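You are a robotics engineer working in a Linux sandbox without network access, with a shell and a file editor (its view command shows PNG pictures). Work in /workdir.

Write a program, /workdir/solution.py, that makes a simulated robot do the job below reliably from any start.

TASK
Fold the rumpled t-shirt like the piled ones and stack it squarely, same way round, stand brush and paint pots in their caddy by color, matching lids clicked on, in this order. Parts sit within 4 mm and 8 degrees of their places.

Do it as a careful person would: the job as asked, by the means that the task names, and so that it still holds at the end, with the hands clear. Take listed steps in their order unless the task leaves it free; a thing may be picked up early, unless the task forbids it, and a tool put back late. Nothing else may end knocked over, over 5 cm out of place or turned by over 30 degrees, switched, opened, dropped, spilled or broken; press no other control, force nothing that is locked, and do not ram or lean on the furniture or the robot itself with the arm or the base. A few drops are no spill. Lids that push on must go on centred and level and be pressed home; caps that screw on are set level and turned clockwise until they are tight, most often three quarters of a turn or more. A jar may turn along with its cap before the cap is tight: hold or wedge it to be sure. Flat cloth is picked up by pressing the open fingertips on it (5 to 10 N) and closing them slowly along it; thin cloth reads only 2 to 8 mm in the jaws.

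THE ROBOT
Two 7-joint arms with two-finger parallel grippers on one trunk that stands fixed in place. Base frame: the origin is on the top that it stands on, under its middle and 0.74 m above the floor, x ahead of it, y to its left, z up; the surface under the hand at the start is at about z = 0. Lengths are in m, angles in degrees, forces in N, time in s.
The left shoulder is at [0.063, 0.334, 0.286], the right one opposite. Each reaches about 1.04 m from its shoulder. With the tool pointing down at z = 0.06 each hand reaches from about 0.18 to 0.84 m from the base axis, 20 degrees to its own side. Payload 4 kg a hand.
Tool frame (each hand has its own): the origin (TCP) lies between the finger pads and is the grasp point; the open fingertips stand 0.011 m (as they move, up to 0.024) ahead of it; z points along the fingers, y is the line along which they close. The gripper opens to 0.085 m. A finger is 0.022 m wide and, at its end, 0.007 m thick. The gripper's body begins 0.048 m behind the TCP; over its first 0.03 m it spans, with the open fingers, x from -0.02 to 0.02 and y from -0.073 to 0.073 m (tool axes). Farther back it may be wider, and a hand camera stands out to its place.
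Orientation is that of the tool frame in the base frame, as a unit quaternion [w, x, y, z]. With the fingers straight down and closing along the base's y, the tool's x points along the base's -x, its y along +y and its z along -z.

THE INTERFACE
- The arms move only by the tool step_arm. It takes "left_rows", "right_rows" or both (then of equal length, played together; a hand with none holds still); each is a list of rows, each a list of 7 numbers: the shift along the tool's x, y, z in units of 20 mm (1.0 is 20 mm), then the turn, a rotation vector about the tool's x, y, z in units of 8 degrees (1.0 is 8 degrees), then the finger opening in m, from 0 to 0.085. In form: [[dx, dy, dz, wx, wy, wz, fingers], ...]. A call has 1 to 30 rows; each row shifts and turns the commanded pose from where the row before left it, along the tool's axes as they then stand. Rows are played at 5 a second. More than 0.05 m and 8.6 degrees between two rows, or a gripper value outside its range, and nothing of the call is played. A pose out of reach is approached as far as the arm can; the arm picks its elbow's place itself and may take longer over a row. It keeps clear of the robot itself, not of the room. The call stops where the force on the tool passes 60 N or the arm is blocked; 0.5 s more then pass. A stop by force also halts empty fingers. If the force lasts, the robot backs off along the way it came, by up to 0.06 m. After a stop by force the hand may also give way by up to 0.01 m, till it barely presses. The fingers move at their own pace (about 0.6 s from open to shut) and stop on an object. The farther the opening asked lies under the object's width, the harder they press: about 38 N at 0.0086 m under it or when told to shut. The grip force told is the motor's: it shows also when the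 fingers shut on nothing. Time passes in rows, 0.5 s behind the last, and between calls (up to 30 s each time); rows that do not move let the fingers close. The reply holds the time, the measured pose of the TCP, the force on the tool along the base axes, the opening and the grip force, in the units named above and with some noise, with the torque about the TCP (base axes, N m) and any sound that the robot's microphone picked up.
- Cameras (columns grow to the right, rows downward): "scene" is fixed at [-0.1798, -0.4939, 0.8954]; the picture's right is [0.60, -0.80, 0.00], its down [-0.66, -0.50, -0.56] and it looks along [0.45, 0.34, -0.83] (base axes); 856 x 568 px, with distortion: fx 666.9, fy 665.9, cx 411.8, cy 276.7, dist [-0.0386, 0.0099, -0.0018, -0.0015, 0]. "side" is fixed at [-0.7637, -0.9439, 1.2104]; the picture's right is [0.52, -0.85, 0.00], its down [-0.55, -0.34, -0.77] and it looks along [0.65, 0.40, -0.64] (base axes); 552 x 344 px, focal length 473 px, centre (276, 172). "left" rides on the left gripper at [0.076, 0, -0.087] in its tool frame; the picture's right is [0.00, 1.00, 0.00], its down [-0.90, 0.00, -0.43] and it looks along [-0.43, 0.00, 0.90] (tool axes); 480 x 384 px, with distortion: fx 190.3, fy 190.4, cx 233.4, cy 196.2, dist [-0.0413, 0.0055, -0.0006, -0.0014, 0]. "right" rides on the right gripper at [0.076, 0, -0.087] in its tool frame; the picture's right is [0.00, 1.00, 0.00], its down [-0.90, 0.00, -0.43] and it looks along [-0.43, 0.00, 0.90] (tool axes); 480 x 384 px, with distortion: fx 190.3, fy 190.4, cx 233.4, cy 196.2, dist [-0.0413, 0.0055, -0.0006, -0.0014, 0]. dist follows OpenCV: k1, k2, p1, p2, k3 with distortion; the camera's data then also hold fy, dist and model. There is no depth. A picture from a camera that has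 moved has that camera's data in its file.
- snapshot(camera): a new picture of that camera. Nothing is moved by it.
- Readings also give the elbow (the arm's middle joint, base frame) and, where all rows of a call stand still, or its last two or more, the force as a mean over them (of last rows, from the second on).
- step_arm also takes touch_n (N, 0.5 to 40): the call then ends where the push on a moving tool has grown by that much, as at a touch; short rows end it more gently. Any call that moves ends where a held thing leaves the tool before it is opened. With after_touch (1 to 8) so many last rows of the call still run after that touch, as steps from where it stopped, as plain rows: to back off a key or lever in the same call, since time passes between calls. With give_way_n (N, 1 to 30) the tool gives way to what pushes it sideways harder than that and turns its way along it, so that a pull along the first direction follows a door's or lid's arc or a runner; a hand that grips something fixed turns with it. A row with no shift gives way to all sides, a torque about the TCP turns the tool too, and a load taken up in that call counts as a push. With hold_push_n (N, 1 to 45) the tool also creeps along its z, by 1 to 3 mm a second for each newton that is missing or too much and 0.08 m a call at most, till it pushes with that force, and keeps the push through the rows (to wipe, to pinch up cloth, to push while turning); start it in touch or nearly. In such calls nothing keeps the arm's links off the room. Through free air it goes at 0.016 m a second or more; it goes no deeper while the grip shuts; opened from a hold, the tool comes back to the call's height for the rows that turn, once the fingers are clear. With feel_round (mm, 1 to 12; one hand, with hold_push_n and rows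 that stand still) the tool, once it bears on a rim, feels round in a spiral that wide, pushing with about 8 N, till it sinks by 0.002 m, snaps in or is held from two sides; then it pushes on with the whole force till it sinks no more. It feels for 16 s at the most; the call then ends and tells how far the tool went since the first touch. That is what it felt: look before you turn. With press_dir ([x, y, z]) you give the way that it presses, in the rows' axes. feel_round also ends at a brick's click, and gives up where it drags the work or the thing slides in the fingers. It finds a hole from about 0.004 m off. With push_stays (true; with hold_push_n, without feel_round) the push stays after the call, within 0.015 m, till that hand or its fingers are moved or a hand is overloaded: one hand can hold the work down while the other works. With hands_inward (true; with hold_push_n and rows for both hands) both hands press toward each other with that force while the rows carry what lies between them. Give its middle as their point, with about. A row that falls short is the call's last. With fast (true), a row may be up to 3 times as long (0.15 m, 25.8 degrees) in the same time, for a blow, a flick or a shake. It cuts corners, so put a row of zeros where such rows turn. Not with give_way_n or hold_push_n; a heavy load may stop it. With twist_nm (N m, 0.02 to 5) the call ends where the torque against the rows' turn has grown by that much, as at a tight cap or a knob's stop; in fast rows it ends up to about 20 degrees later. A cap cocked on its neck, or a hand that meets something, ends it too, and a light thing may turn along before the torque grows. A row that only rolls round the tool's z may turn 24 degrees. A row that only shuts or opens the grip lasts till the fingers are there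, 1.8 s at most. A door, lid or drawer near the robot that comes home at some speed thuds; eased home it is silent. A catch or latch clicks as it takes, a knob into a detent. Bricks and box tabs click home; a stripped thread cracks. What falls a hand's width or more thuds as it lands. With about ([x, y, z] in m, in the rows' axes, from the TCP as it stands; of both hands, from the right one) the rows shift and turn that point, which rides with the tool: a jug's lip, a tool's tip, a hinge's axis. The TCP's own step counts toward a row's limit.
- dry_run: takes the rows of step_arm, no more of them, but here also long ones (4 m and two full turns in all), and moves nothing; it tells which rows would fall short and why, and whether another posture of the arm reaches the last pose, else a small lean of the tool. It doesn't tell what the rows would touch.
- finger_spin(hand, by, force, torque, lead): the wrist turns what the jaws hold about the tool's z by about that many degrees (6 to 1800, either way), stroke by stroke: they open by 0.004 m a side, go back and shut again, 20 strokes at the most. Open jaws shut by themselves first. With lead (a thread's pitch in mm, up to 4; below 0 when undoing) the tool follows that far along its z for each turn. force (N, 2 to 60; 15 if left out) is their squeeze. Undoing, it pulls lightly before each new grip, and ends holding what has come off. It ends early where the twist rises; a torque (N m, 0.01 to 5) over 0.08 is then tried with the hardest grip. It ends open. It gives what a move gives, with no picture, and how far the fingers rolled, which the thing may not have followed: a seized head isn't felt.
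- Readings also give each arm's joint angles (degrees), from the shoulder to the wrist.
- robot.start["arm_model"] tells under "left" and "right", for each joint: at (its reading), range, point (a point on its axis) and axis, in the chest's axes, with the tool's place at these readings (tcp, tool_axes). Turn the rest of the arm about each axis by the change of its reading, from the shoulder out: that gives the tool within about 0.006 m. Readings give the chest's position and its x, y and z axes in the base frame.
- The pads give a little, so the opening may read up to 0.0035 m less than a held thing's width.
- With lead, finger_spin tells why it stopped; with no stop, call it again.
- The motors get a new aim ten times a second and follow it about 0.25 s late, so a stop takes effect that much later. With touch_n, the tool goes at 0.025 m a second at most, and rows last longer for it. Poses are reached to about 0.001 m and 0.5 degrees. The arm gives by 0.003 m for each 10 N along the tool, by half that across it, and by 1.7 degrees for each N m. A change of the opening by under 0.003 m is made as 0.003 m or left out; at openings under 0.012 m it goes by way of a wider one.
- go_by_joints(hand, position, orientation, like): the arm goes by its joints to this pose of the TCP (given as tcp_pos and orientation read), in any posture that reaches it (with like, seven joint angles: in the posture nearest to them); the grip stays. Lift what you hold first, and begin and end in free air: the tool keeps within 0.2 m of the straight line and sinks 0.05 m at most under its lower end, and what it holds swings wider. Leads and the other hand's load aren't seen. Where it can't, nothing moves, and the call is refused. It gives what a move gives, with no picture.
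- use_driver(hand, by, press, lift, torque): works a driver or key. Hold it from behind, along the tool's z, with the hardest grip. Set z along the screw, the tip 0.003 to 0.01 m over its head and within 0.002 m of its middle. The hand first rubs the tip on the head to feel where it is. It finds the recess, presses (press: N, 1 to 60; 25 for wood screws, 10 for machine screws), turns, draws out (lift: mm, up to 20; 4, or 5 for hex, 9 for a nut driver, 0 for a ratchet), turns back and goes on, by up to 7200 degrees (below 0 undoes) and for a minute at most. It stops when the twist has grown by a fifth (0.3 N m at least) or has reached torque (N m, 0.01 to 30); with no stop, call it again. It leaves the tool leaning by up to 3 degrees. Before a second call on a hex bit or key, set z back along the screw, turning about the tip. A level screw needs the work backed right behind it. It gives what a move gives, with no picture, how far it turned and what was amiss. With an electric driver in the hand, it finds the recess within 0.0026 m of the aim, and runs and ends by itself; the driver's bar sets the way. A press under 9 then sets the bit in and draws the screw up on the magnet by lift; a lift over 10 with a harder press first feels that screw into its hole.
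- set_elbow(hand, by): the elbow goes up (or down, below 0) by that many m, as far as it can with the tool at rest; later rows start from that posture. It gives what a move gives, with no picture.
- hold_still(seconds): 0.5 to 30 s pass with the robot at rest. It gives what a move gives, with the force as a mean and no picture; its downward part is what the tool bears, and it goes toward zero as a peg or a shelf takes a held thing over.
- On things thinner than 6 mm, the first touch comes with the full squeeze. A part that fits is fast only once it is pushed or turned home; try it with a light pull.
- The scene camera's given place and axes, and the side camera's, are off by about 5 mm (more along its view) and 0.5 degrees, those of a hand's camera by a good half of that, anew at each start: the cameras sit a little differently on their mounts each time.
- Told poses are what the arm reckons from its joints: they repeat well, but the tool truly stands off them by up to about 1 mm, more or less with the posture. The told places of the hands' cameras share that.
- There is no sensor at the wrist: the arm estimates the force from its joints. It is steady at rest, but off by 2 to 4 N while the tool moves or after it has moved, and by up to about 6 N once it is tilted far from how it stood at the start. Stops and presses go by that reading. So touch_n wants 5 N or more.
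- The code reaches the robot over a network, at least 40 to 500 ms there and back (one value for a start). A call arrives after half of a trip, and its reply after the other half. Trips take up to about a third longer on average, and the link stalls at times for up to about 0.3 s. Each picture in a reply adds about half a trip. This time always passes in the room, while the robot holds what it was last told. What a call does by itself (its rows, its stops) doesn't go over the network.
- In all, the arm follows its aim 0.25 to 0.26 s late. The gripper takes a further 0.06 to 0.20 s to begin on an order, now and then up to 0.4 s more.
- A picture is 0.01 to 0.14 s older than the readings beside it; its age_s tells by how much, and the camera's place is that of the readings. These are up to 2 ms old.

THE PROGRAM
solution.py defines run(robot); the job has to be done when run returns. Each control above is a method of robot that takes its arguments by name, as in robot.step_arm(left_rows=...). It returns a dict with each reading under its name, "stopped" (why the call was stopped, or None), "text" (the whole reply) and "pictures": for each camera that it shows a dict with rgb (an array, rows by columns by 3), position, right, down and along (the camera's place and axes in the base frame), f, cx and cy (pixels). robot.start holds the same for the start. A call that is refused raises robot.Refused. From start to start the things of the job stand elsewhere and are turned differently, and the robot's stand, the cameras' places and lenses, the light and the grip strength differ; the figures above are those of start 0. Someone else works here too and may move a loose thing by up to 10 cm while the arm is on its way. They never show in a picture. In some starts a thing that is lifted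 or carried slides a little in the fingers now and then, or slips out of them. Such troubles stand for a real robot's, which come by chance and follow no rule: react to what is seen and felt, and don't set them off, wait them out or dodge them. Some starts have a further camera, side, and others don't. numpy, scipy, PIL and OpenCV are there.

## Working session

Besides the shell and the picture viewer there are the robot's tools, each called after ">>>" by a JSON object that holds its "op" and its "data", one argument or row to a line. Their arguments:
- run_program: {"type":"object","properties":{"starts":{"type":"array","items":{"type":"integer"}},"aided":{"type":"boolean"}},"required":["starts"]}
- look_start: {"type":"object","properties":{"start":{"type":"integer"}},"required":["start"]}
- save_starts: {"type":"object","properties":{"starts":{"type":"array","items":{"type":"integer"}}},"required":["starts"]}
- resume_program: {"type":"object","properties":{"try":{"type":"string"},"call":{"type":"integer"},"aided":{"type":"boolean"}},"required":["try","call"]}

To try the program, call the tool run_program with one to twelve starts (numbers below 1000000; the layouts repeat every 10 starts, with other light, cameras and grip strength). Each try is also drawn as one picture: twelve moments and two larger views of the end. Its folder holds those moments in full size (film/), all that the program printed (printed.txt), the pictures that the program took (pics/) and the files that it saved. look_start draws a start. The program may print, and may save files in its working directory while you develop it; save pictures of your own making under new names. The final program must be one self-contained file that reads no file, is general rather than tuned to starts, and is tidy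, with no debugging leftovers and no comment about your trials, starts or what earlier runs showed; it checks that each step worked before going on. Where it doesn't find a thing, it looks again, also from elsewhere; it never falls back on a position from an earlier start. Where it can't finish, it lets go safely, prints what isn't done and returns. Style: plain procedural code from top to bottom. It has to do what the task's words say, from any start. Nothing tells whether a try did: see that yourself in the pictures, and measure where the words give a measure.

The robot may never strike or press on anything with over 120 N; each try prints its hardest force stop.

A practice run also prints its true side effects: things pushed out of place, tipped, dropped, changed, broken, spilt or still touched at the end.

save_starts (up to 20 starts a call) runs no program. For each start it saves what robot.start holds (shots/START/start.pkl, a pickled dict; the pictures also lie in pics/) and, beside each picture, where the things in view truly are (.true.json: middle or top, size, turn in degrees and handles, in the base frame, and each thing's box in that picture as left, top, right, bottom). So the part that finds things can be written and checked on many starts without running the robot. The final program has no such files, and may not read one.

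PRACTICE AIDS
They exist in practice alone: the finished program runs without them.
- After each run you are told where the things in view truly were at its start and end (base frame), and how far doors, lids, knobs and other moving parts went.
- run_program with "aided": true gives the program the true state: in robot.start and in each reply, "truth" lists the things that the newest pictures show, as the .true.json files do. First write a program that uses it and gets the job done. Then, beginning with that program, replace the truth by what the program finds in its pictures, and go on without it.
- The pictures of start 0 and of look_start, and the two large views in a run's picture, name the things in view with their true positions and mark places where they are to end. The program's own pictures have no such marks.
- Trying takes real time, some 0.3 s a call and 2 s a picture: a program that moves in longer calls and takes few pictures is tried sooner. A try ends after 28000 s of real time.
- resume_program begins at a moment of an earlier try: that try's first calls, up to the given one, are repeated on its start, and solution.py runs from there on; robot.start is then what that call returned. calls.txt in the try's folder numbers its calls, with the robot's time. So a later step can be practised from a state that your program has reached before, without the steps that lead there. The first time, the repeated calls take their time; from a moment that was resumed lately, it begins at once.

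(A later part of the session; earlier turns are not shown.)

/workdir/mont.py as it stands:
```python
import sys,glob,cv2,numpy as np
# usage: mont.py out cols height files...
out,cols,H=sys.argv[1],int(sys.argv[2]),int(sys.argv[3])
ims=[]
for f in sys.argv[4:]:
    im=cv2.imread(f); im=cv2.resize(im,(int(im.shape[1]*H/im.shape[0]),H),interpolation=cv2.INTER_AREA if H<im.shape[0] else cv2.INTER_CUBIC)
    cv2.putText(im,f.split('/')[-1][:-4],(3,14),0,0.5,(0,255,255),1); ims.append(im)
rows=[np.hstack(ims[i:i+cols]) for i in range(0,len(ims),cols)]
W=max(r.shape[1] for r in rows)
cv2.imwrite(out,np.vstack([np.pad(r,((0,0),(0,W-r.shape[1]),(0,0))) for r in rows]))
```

View /workdir/v/a.png

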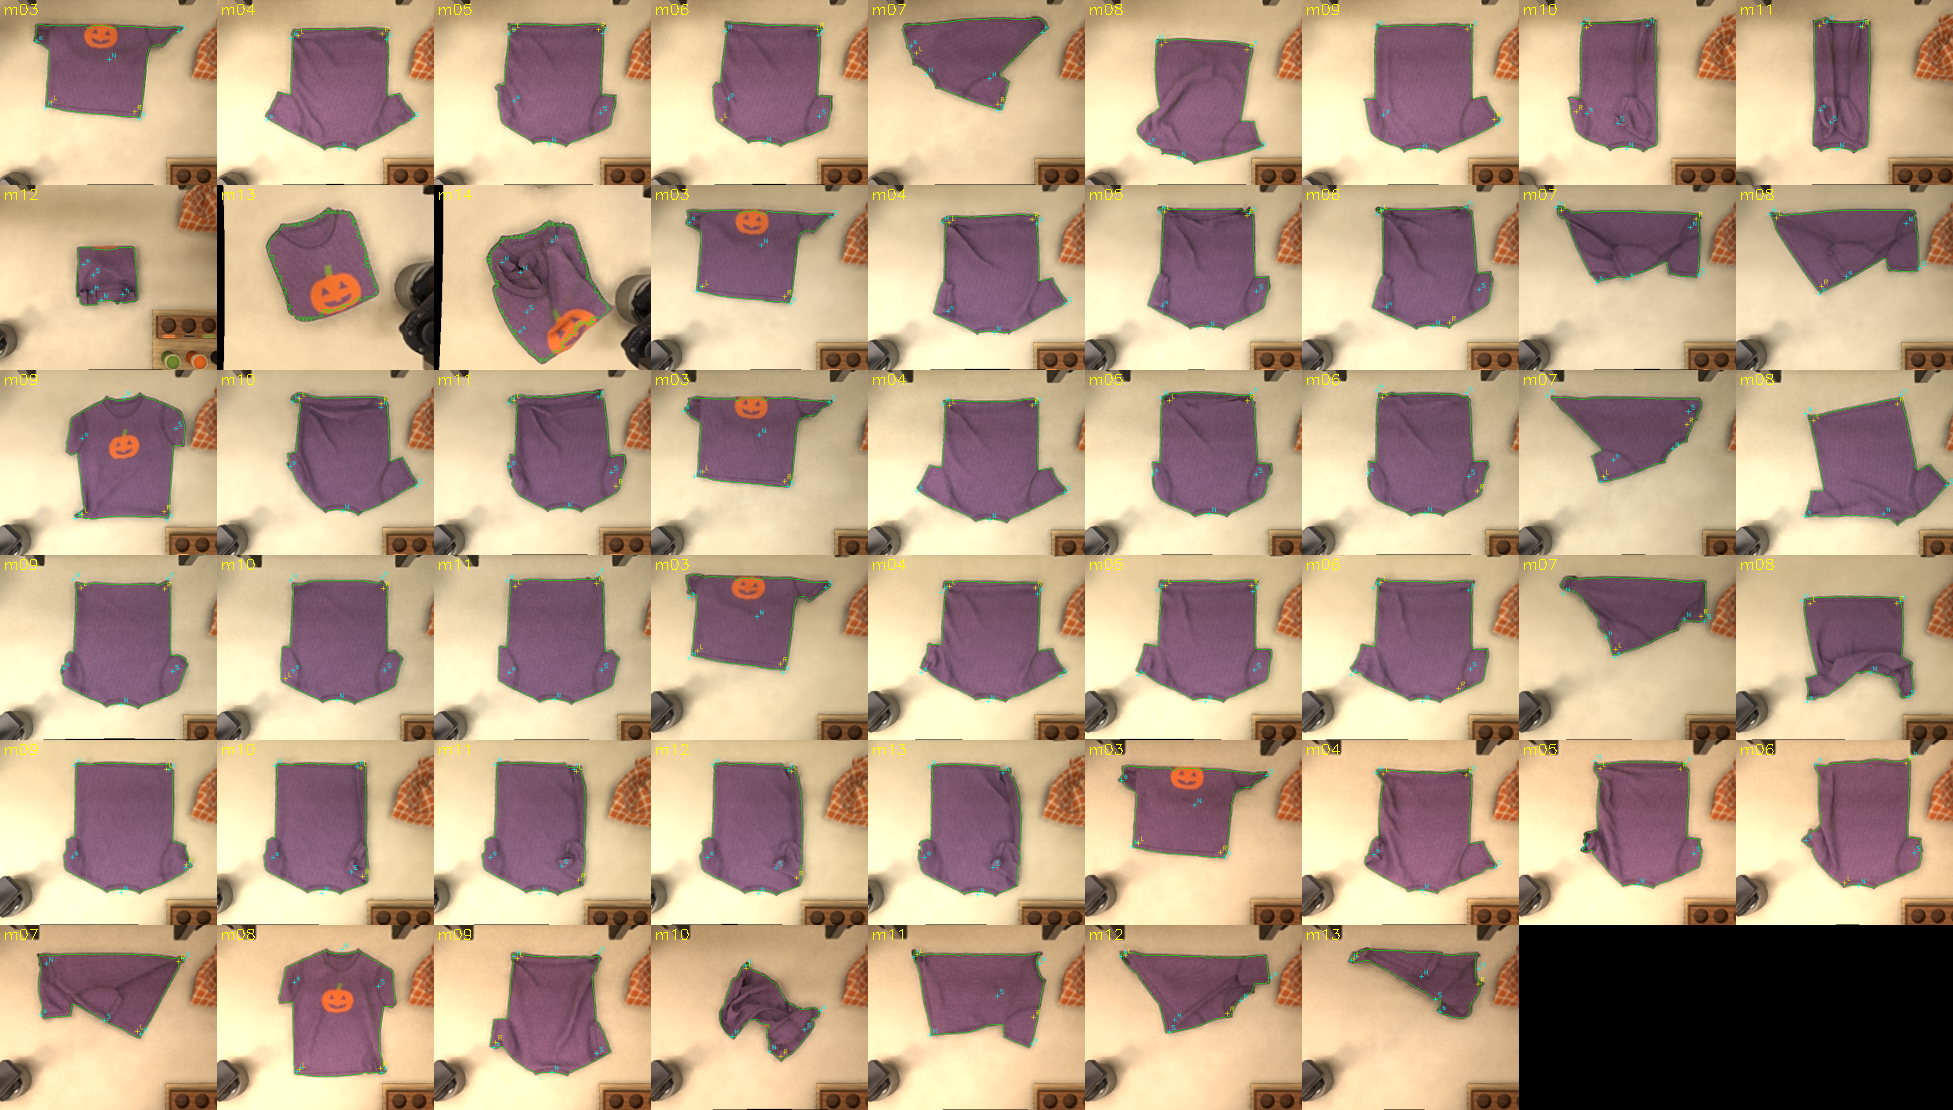

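```bash
cd /workdir; grep -h "^#" runs/022_start9/log.txt | grep -v snap | sed 's/ F\[[^]]*\]//g; s/ o=[^ ]*//g; s/ rt=[0-9]*//' | cut -c1-120 | sed -n '1,24p;44,56p'; grep -h "FRAME_OF\|HEM_OF" runs/022_start3/log.txt | head -4 | cut -c1-150;  sed -n '/MAP 11/,$p' runs/022_start0/log.txt | cut -c1-230; python mont.py v/a.png 4 400 runs/022_start0/m1[1-4].png $(ls runs/022_start0/pics/*scene.png | tail -1)
```

```text
#1 t=4.6  r[0.3811, -0.3804, 0.2995] q3=-24  
#2 t=5.6 {'hand': 'right'} r[0.3808, -0.3809, 0.2994] q3=-31  
#3 t=9.7  l[0.3799, 0.0006, 0.3305] q3=2  
#5 t=11.3 {'hand': 'left'} l[0.3804, 0.0007, 0.3305] q3=-2  
#6 t=14.4  l[0.3317, -0.0687, 0.3998] q3=-22 r[0.4664, -0.355, 0.3005] q3=-35  
#8 t=16.8  l[0.1724, -0.2238, 0.401] q3=-23 r[0.4662, -0.3566, 0.2995] q3=-35  
#10 t=21.8  l[-0.0202, -0.1714, 0.0388] q3=5 r[0.1728, -0.1696, 0.0414] q3=-28  
#11 t=23.9  l[-0.0216, -0.1731, 0.0275] q3=4 r[0.1735, -0.1687, 0.0256] q3=-23  
#12 t=27.5  l[0.2724, 0.0011, 0.4179] q3=1 r[0.4014, -0.1313, 0.418] q3=-37  
#13 t=32.9 {'touch_n': 5} l[0.1952, 0.0824, 0.4196] q3=-2 r[0.4797, -0.2121, 0.4202] q3=-33  
#14 t=37.4  l[0.3241, 0.2064, 0.0327] q3=1 r[0.6095, -0.0853, 0.0338] q3=-22  
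#15 t=39.5  l[0.3237, 0.2065, 0.12] q3=2 r[0.6096, -0.0871, 0.12] q3=-25  
#16 t=42.9  l[0.3319, -0.0687, 0.3996] q3=-21 r[0.4665, -0.3561, 0.2991] q3=-44  
#18 t=46.7  l[0.2014, 0.0603, 0.0383] q3=-4 r[0.3457, -0.1408, 0.0381] q3=-20  
#19 t=53.4  l[0.2002, 0.0577, 0.0268] q3=-3 r[0.346, -0.1405, 0.0264] q3=-18  
#20 t=56.2  l[0.2808, -0.0038, 0.4161] q3=-6 r[0.4475, -0.181, 0.4174] q3=-36  
#21 t=60.9  l[0.4089, 0.1182, 0.0316] q3=-3 r[0.5769, -0.0539, 0.0324] q3=-25  
#22 t=63.2  l[0.409, 0.118, 0.1203] q3=-4 r[0.5767, -0.0544, 0.1195] q3=-26  
#23 t=66.4  l[0.3315, -0.0683, 0.3999] q3=-28 r[0.4652, -0.3564, 0.2993] q3=-48  
#25 t=70.4  l[0.4083, 0.1209, 0.0394] q3=-3 r[0.5846, -0.061, 0.04] q3=-25  
#26 t=72.5  l[0.41, 0.1184, 0.0284] q3=-3 r[0.585, -0.0617, 0.0278] q3=-24  
#27 t=75.5  l[0.2783, -0.0032, 0.4144] q3=-10 r[0.451, -0.1805, 0.4162] q3=-33  
#28 t=81.0  l[0.4092, 0.1204, 0.0323] q3=-6 r[0.5792, -0.0582, 0.0313] q3=-23  
#29 t=83.8  l[0.4084, 0.1206, 0.1193] q3=-8 r[0.5788, -0.0579, 0.1201] q3=-26  
#52 t=156.5  l[0.3333, -0.068, 0.3987] q3=-49 r[0.4656, -0.3571, 0.3001] q3=-51  
#54 t=160.4  l[0.3557, 0.0987, 0.0386] q3=-16 r[0.5358, -0.0806, 0.0368] q3=-27  
#55 t=163.7  l[0.3569, 0.0979, 0.0265] q3=-15 r[0.5373, -0.0788, 0.0261] q3=-26  
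#56 t=166.8  l[0.2794, -0.0041, 0.4171] q3=-30 r[0.451, -0.1835, 0.4176] q3=-36  
#57 t=171.7  l[0.4089, 0.1203, 0.0315] q3=-20 r[0.5828, -0.0571, 0.0321] q3=-25  
#58 t=173.8  l[0.4087, 0.1197, 0.121] q3=-26 r[0.5829, -0.0571, 0.1203] q3=-28  
#59 t=177.0  l[0.3329, -0.0696, 0.3988] q3=-54 r[0.4652, -0.3566, 0.3003] q3=-49  
#61 t=181.2  l[0.5849, -0.0551, 0.039] q3=-42 r[0.4336, -0.2902, 0.0382] q3=-42  ['the left upper arm leant on something
#62 t=183.5  l[0.5894, -0.0605, 0.0387] q3=-36 r[0.433, -0.2915, 0.0283] q3=-40 STOP stopped in row 3 (left hand): the a
#63 t=185.6  l[0.5583, -0.0293, 0.0554] q3=-37 r[0.3671, -0.2317, 0.0925] q3=-48 STOP stopped in row 8 (left hand): the 
#64 t=188.2  l[0.5595, -0.0291, 0.1201] q3=-38 r[0.3675, -0.2317, 0.1525] q3=-57  ['the left upper arm leant on somethin
#65 t=190.9  l[0.3661, -0.1011, 0.4] q3=-42 r[0.4661, -0.3565, 0.3] q3=-48  ['hardest press of base, trunk or arm so far
#67 t=194.6  l[0.5799, -0.0345, 0.0394] q3=-35 r[0.3586, -0.2654, 0.0374] q3=-36  ['hardest press of base, trunk or arm 
HEM_OF <(3497, 2)> -> (0.5407, 291.0000, ([ 0.1788 -0.0947], [ 0.0433 -0.1472]))
HEM_OF <(12252, 2)> -> (0.9659, 39.0000, ([0.2107 0.0718], [ 0.3745 -0.1378]))
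FRAME_OF <(12252, 2)> 39.0000 ([0.2107 0.0718], [ 0.3745 -0.1378]) -> ([ 0.2926 -0.033 ], 14.2869)
HEM_OF <(16899, 2)> -> (0.9431, 225.0000, ([ 0.6174 -0.0261], [0.4274 0.1614]))
MAP 11
TRUTH {'centre': [0.425, -0.011, 0.008], 'top_z': 0.039, 'lies_open': 0.52}
#73 t=241.1 rt=1153  l[0.5153, 0.1684, 0.041] F[0.3, -0.2, 1.0] o=0.0305/0.0 q3=-22 r[0.6064, 0.0717, 0.0411] F[-0.5, -0.1, -0.1] o=0.0305/0.0 q3=-4  
#74 t=243.9 rt=1174  l[0.5159, 0.1658, 0.0277] F[0.9, -2.3, 9.5] o=0.0039/37.9 q3=-21 r[0.6054, 0.0752, 0.0301] F[-2.6, 0.6, 7.9] o=0.0036/37.8 q3=-7  
PINCH {'left': array([0.5159, 0.1656]), 'right': array([0.603 , 0.0745])} ({'left': np.float64(45.619041664567334), 'right': np.float64(60.619041664567334)},) True
#75 t=248.1 rt=1202  l[0.272, -0.0745, 0.0423] F[0.8, 0.1, 2.5] o=0.0036/38.3 q3=-16 r[0.3713, -0.1678, 0.0413] F[-3.6, 0.8, 4.3] o=0.0031/37.4 q3=-10  
#76 t=250.9 rt=1218  l[0.2713, -0.0748, 0.1206] F[-0.6, 0.5, 1.1] o=0.0347/0.2 q3=-21 r[0.3711, -0.1682, 0.12] F[1.1, 1.5, -0.7] o=0.0353/0.0 q3=-9  
FOLD_OVER <pic> <pic> <pic> 0.0220 <pic> -> True
#77 t=254.9 rt=1222  l[0.354, -0.1001, 0.3994] F[-0.5, -0.3, 1.5] o=0.0851/0.1 q3=-26 r[0.5345, -0.2852, 0.3007] F[-1.3, 1.8, 0.2] o=0.0353/0.1 q3=-36  
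#78 snap left
MAP 12
TRUTH {'centre': [0.357, -0.083, 0.014], 'top_z': 0.046, 'lies_open': 0.24}
#79 t=259.9 rt=1227  l[-0.1042, 0.1372, 0.2806] F[0.8, -0.6, 1.4] o=0.0851/0.1 q3=-61  
#80 snap left
MAP 13
TRUTH {'centre': [0.357, -0.083, 0.014], 'top_z': 0.046, 'lies_open': 0.24}
OUTLINE_OF <pic> -> (([-0.1078  0.173 ], 64.7223), [0.1848 0.1716])
#81 t=265.2 rt=1232  l[0.3584, -0.0886, 0.202] F[0.4, 0.3, 0.0] o=0.0851/0.1 q3=-25  
#82 t=268.1 rt=1239  l[0.4018, -0.0445, 0.0362] F[0.0, 0.4, 1.1] o=0.0501/0.1 q3=-26  
#83 t=270.6 rt=1253  l[0.4005, -0.0487, 0.0299] F[-1.9, -2.9, 12.6] o=0.0081/18.1 q3=-26  
PINCH {'left': array([ 0.4003, -0.045 ])} ({'left': np.float64(-30.331531942735495)}, 0.05) True
OUTLINE_OF <pic> -> (([-0.1078  0.173 ], 64.7223), [0.1848 0.1716])
#84 t=273.6 rt=1276  l[0.3657, -0.08, 0.2364] F[-0.4, -0.1, -0.7] o=0.0076/16.7 q3=-33  
#85 t=279.4 rt=1326  l[-0.0723, 0.25, 0.2438] F[0.5, -0.4, 0.6] o=0.0073/16.0 q3=-59  
#86 t=284.5 rt=1373  l[-0.1437, 0.0943, 0.081] F[1.5, 0.9, 2.9] o=0.0076/16.7 q3=-24  
LAY True
#87 snap scene
#88 t=287.0 rt=1394  l[-0.1443, 0.0939, 0.1408] F[1.5, 0.0, 0.9] o=0.0501/0.1 q3=-26  
#89 t=288.8 rt=1400  l[-0.0938, 0.157, 0.2803] F[-0.2, -0.2, -0.2] o=0.0851/0.0 q3=-27  
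#90 snap left
MAP 14
TRUTH {'centre': [-0.136, 0.136, 0.057], 'top_z': 0.092, 'lies_open': 0.24}
OUTLINE_OF <pic> -> (([-0.1186  0.153 ], 69.7751), [0.2398 0.1868])
```

View /workdir/v/a.png

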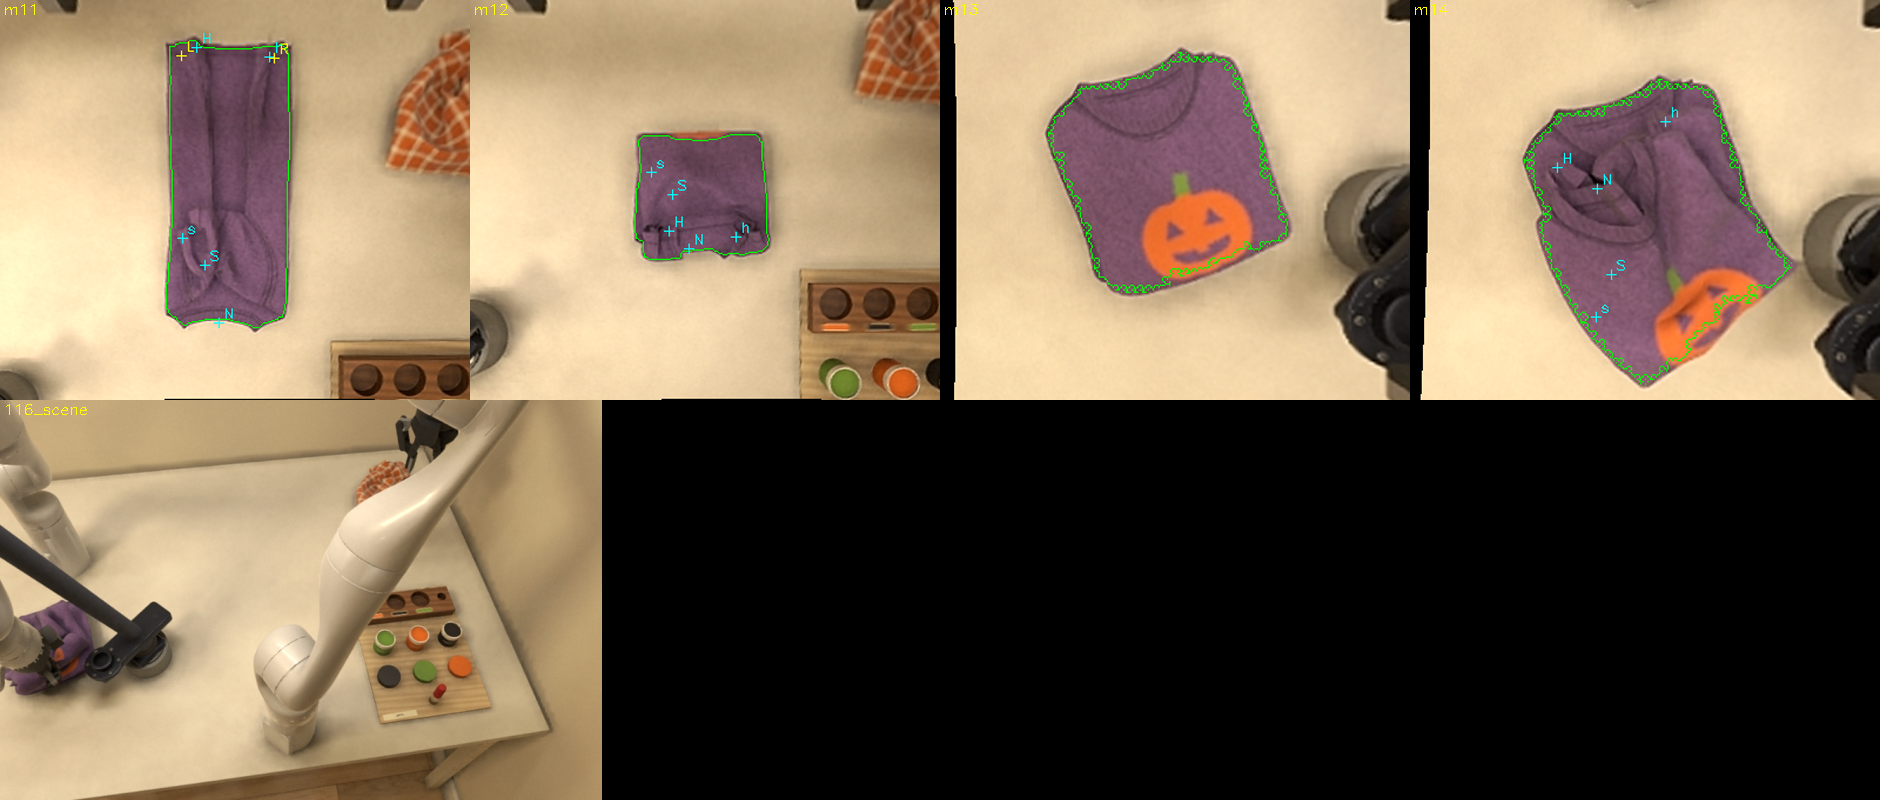

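```bash
cd /workdir; ls; wc -l src/*.py; cat build.sh; cat solution.py
```

```text
__pycache__
build.sh
dev.py
lib.py
main.py
mont.py
pics
runs
shots
show.py
solution.py
spy.py
src
start0
t1.py
t10.py
t2.py
t3.py
t4.py
t5.py
t6.py
t7.py
t8.py
t9.py
v
viz.py
  221 src/a_core.py
  105 src/b1_shirt_see.py
  283 src/b2_shirt_do.py
  175 src/c_paint_see.py
  283 src/d_paint_do.py
 1067 total
#!/bin/sh
cd /workdir && cat src/*.py > main.py
import sys; sys.path.insert(0,'/workdir')
import main as M, viz
from main import *
from spy import *
trace(M,'wall_in','hem_of','frame_of','outline_of','fold_over')
def run(robot):
    robot=Spy(robot); viz.hook(M,robot); k=startno()
    job.update(robot=robot,readings=dict(robot.start),opening={h:OPEN for h in HANDS},mount={h:np.zeros(6) for h in HANDS},sounds=[],caddy=None,labels=None,seated=[])
    move('right',way([0.38,-0.38,0.3],yaw=150)); straighten('right')
    find_wall(); straighten('left')
    frame,sh=spread_shirt()
    for side in (1,-1):
        sh=fold_side(frame,sh,side)
        if sh is None: return
    sh=fold_half(frame,sh)
    pile=see_pile(); M.outline_of(pile)
    go_round('left',way(sh['points'].mean(0),z=0.2,yaw=0,lean=(0,0)))
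    log('LAY',lay_on_pile(frame,sh,pile)); robot.snapshot(camera='scene'); release(['left'],0.05)
    M.outline_of(see_pile(pile['points'].mean(0)))
```

```bash
cd /workdir; cat src/a_core.py src/b1_shirt_see.py
```

```text
"""Fold the t-shirt onto its pile, stand the brush and the paint pots in their caddy, click the lids on.

Lengths are in m and angles in degrees, in the base frame. A hand's pose is the array
[x, y, z, yaw, lean x, lean y, opening]; the lean is the way the fingers point off the vertical.
"""
import itertools

import cv2
import numpy as np
from scipy import ndimage
from scipy.optimize import least_squares
from scipy.spatial.transform import Rotation

HANDS = ("left", "right")
SHOULDER = {"left": np.array([0.063, 0.334, 0.286]), "right": np.array([0.063, -0.334, 0.286])}
WRIST_TO_TCP = 0.31
WRIST_NEAREST, WRIST_FARTHEST = 0.25, 0.68
CAMERA_ASIDE = 0.076
CAMERA_ABOVE = 0.087
OPEN = 0.085

# The robot, its last readings, and what has been found out so far.
job = {}


# ---------------------------------------------------------------- geometry

def toward(angle):
    """Unit vector along a heading."""
    return np.stack([np.cos(np.radians(angle)), np.sin(np.radians(angle))], -1)


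def heading(vector):
    return np.degrees(np.arctan2(vector[1], vector[0]))


def length(vector):
    return np.linalg.norm(vector, axis=-1)


def wrap(angle, middle=0.0, period=360.0):
    """The equal angle that lies nearest to middle."""
    return (angle - middle + period / 2) % period - period / 2 + middle


def turned(points, angle):
    """Points of the plane, turned about the origin."""
    return np.asarray(points) @ np.array([toward(angle), toward(angle + 90)])


def at_height(points, z):
    points = np.asarray(points, float)[..., :2]
    return np.concatenate([points, np.full(points.shape[:-1] + (1,), z)], -1)


# ---------------------------------------------------------------- moving

def tool_axes(pose):
    lean = Rotation.from_rotvec([pose[5], -pose[4], 0], degrees=True)
    return (lean * Rotation.from_euler("z", pose[3], degrees=True)).as_matrix() * [-1, 1, -1]


def bearing(hand, point):
    """Heading from the arm's base to a point. The wrist can take yaws of 10 to 350 degrees more."""
    return wrap(heading(point[:2] - SHOULDER[hand][:2]), -45 if hand == "left" else 45)


def pose_of(hand):
    place = np.array(job["readings"][hand + "_tcp_pos"])
    axes = Rotation.from_quat(np.roll(job["readings"][hand + "_orientation"], -1)).as_matrix()
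    lean = toward(heading(axes[:, 2])) * np.degrees(np.arctan2(length(axes[:2, 2]), -axes[2, 2]))
    upright = Rotation.from_rotvec([-lean[1], lean[0], 0], degrees=True).as_matrix() @ axes
    roll = job["readings"][hand + "_joint angles"][6] * (1 if hand == "right" else -1)
    yaw = wrap(heading(-upright[:, 0]), bearing(hand, place) + 180 + roll)
    return np.array([*place, yaw, *lean, job["opening"][hand]])


def way(at=(), z=np.nan, yaw=np.nan, lean=(np.nan, np.nan), opening=np.nan):
    """A pose to go to; what is left out stays as it is."""
    pose = np.array([np.nan, np.nan, z, yaw, *lean, opening])
    pose[:len(at)] = at
    return pose


def note(reply):
    job["readings"].update(reply)
    job["sounds"] += [line for line in reply["text"].splitlines() if line.startswith("heard")]
    return reply


def play(*stages, stride=0.04, **options):
    """Go through stages ({hand: pose}) in straight lines. Tells whether the last one was reached."""
    poses = {hand: pose_of(hand) for hand in HANDS if any(hand in stage for stage in stages)}
    rows = {hand: [] for hand in poses}
    for stage in stages:
        goals = {hand: np.where(np.isnan(stage.get(hand, pose)), pose, stage.get(hand, pose))
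                 for hand, pose in poses.items()}
        shift = max(length((goals[hand] - poses[hand])[:3]) for hand in poses)
        turn = max(length((goals[hand] - poses[hand])[3:6]) for hand in poses)
        count = int(np.ceil(max(shift / stage.get("stride", stride), turn / 8, 1e-3)))
        for hand in poses:
            track = np.linspace(poses[hand], goals[hand], count + 1)
            for old, new in zip(track, track[1:]):
                axes = tool_axes(old)
                spin = Rotation.from_matrix(axes.T @ tool_axes(new)).as_rotvec(degrees=True)
                rows[hand].append(np.r_[(new - old)[:3] @ axes / 0.02, spin / 8, goals[hand][6]].tolist())
        poses = goals
    for first in range(0, max(map(len, rows.values())), 30):
        part = {hand: rows[hand][first:first + 30] for hand in rows}
        reply = note(job["robot"].step_arm(**{hand + "_rows": part[hand] for hand in part}, **options))
        job["opening"].update({hand: part[hand][-1][6] for hand in part})
        if reply["stopped"]:
            return False
    return all(length((pose_of(hand) - poses[hand])[:3]) < 0.008 for hand in poses)


def move(hand, *ways, **options):
    return play(*[{hand: pose} for pose in ways], **options)


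def push(hand, force, seconds, **options):
    """Press straight down with a force."""
    rows = [[0, 0, 0, 0, 0, 0, job["opening"][hand]]] * round(5 * seconds)
    down = (-tool_axes(pose_of(hand))[2]).tolist()
    note(job["robot"].step_arm(**{hand + "_rows": rows}, hold_push_n=force, press_dir=down, **options))


def opening_of(hand):
    return job["readings"][hand + "_opening"]


def tip_ahead(opening):
    """How far the fingertips stand ahead of the TCP."""
    return np.interp(opening, [0.012, 0.025, 0.04, 0.055, 0.07, 0.085],
                     [0.0243, 0.0242, 0.0227, 0.0203, 0.0165, 0.0112])


def reach_lean(hand, point, along=None):
    """The least lean that brings the wrist within its shoulder's reach; along limits it to one heading."""
    out = np.asarray(point[:2]) - SHOULDER[hand][:2]
    inward = heading(-out if length(out) < 0.4 else out)
    line = toward(inward if along is None else wrap(along, inward, 180))
    for angle in range(0, 40):
        slant = toward(angle) * WRIST_TO_TCP
        reach = length(np.r_[out - line * slant[1], point[2] + slant[0] - SHOULDER[hand][2]])
        if WRIST_NEAREST < reach < WRIST_FARTHEST:
            break
    return line * angle


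def straighten(hand):
    """Bring the elbow upright over the line from shoulder to wrist, where it is least in the other arm's way."""
    pose, sign = pose_of(hand), 1 if hand == "right" else -1
    out = bearing(hand, pose)
    joints = [sign * out, 30, 0, 60, 0, 90, sign * (pose[3] - out - 180)]
    note(job["robot"].go_by_joints(hand=hand, position=pose[:3].tolist(), like=[float(each) for each in joints],
                                   orientation=job["readings"][hand + "_orientation"]))


# ---------------------------------------------------------------- pictures

def corrected(picture, error):
    """The picture's camera, shifted and turned on its mount by error."""
    axes = np.array([picture["right"], picture["down"], picture["along"]])
    right, down, along = Rotation.from_rotvec(error[3:6]).as_matrix() @ axes
    return dict(picture, position=picture["position"] + error[:3] @ axes, right=right, down=down, along=along)


def look(hand):
    picture = job["robot"].snapshot(camera=hand)["pictures"][hand]
    return corrected(picture, job["mount"][hand])


def project(picture, points):
    """Pixel places of points; those behind or far beside the camera fall outside the picture."""
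    offset = np.asarray(points) - picture["position"]
    depth = np.maximum(offset @ picture["along"], 1e-3)
    x, y = np.clip(offset @ picture["right"] / depth, -3, 3), np.clip(offset @ picture["down"] / depth, -3, 3)
    k1, k2, p1, p2, k3 = picture["dist"]
    r2 = x * x + y * y
    gain = 1 + r2 * (k1 + r2 * (k2 + r2 * k3))
    return np.stack([picture["f"] * (x * gain + 2 * p1 * x * y + p2 * (r2 + 2 * x * x)) + picture["cx"],
                     picture["fy"] * (y * gain + p1 * (r2 + 2 * y * y) + 2 * p2 * x * y) + picture["cy"]], -1)


def sample(picture, points, past_fingers=False):
    """Colours at a 2-D array of points; NaN outside the picture and where the fingers may hide them."""
    pixels = project(picture, points).astype(np.float32)
    image = picture["rgb"].astype(np.float32)
    if not past_fingers:
        image[int(picture["cy"] + 0.17 * picture["fy"]):] = np.nan
    colours = cv2.remap(image, pixels[..., 0], pixels[..., 1], cv2.INTER_CUBIC, borderValue=(np.nan,) * 3)
    return np.maximum(colours, 0)


def grid(middle, half, pitch, angle=0.0):
    """A square of points round middle; its first index runs along the heading angle."""
    steps = np.arange(-round(half / pitch), round(half / pitch) + 1) * pitch
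    return np.asarray(middle)[:2] + turned(np.stack(np.meshgrid(steps, steps, indexing="ij"), -1), angle)


def smooth(image):
    return cv2.GaussianBlur(image, (3, 3), 0)


def tint(colours):
    """Redness, blueness and brightness on a log scale, so that light and colour cast only add."""
    red, green, blue = np.moveaxis(np.log(colours + 12), -1, 0)
    return np.stack([red - green, blue - green, 0.4 * green], -1)


def view_pose(hand, target, z, yaw, slant=0.15):
    """The pose at height z whose camera looks down on target, by slant toward the fingers."""
    place = at_height(target[:2] + toward(yaw) * (CAMERA_ASIDE - slant * (z + CAMERA_ABOVE)), z)
    return way(place, yaw=yaw, lean=reach_lean(hand, place))


def distance_to_line(points, start, end):
    span = end - start
    share = np.clip((points - start) @ span / max(span @ span, 1e-9), 0, 1)
    return length(points - start - np.multiply.outer(share, span))


# ---------------------------------------------------------------- seeing the shirt

CLOTH_PITCH = 0.0025
HEM_WIDTH, SHIRT_LENGTH, SHIRT_SPAN = 0.29, 0.395, 0.47


def wall_in(picture):
    """The table's edge at the wall ahead, as (distance, heading), or None."""
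    places = np.stack(np.meshgrid(np.arange(0.34, 0.8, 0.002), np.arange(-0.5, 0.1, 0.01), indexing="ij"), -1)
    edges = []
    for angle in range(15, 76):
        light = np.log(sample(picture, at_height(turned(places, angle), 0)).mean(2) + 12)
        drop = np.nan_to_num(np.minimum(light[:-6] - light[6:], 0.4)).mean(1)
        edges.append((drop.max(), places[drop.argmax() + 3, 0, 0], angle))
    return max(edges)[1:] if max(edges)[0] > 0.09 else None


def pieces_in(pictures, around, z):
    """The pieces of shirt cloth near a place on which the pictures agree.

    Each has the points that it covers at height z, those of its print, and whether all of it is in view.
    """
    points = grid(around, 0.4, CLOTH_PITCH)
    tints = np.array([tint(sample(picture, at_height(points, z))) for picture in pictures])
    seen = np.isfinite(tints).all(-1)
    tints -= np.nanmedian(tints, (1, 2), keepdims=True)
    purple = (tints[..., 1] > 0.25) & (tints[..., 0] > 0.08)
    orange = (tints[..., 0] > 0.4) & (tints[..., 1] < -0.25)
    covered = (purple | orange | ~seen).all(0)
    labels, count = ndimage.label(ndimage.binary_closing(ndimage.binary_opening(covered & purple.any(0))))
    unseen = ndimage.binary_dilation(~seen.any(0), iterations=3, border_value=1)
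    pieces = []
    for blob in (labels == k + 1 for k in range(count)):
        if blob.sum() * CLOTH_PITCH ** 2 > 0.002:
            hull = cv2.convexHull(cv2.findNonZero(blob.astype(np.uint8)))
            printed = (cv2.fillConvexPoly(np.zeros(blob.shape, np.uint8), hull, 1) > 0) & covered & orange.any(0)
            blob = ndimage.binary_fill_holes(blob | ndimage.binary_closing(blob | printed, iterations=2))
            pieces.append({"points": points[blob], "print": points[printed & blob], "whole": not unseen[blob].any()})
    return pieces


def area(points):
    return len(points) * CLOTH_PITCH ** 2


def farthest(points, angle):
    """The point that lies farthest toward a heading."""
    along = points @ toward(angle)
    return points[along > along.max() - CLOTH_PITCH].mean(0)


def inside(points, tip, by):
    """The place that lies a little way into the cloth from a tip of it."""
    inward = points[length(points - tip) < 0.04].mean(0) - tip
    return tip + by * inward / length(inward)


def tips_of(points):
    """The outline's corners, sharpest first."""
    hull = cv2.convexHull(points.astype(np.float32))[:, 0].astype(float)
    tips = []
    for tip in sorted(hull, key=lambda corner: (length(points - corner) < 0.03).sum()):
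        if all(length(tip - other) > 0.05 for other in tips):
            tips.append(tip)
    return tips


def hem_of(points):
    """The end of the outline that is most like a flat hem: (likeness, heading into the shirt, its two corners)."""
    depth, ends = 0.1, []
    for angle in np.arange(0, 360, 1.5):
        along, across = turned(points, -angle).T
        along = along - np.partition(along, 40)[40]
        strip = across[along < depth]
        middle = np.median(strip)
        shared = area(strip[abs(strip - middle) < HEM_WIDTH / 2])
        ends.append((shared / (area(strip) + HEM_WIDTH * depth - shared), angle))
    likeness, angle = max(ends)
    along = points @ toward(angle)
    strip = points[along < along.min() + depth]
    return likeness, angle, [farthest(strip, angle + 135), farthest(strip, angle - 135)]


def frame_of(points, angle, corners):
    """The flat shirt's own axes: the middle of its hem, and the heading from there to its collar."""
    along = points @ toward(angle)
    hem = np.mean(corners, 0)
    return hem, heading(points[along > along.max() - 0.025].mean(0) - hem)


def in_frame(points, frame):
    return turned(points - frame[0], -frame[1])


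def from_frame(points, frame):
    return frame[0] + turned(points, frame[1])


def outline_of(piece):
    """A folded shirt's (middle, heading toward its collar) and its (length, width). The print is at the other end."""
    middle, _, angle = cv2.minAreaRect(piece["points"].astype(np.float32))
    frame = np.array(middle), wrap(angle, heading(middle - piece["print"].mean(0)), 90)
    return frame, np.ptp(in_frame(piece["points"], frame), axis=0)
```

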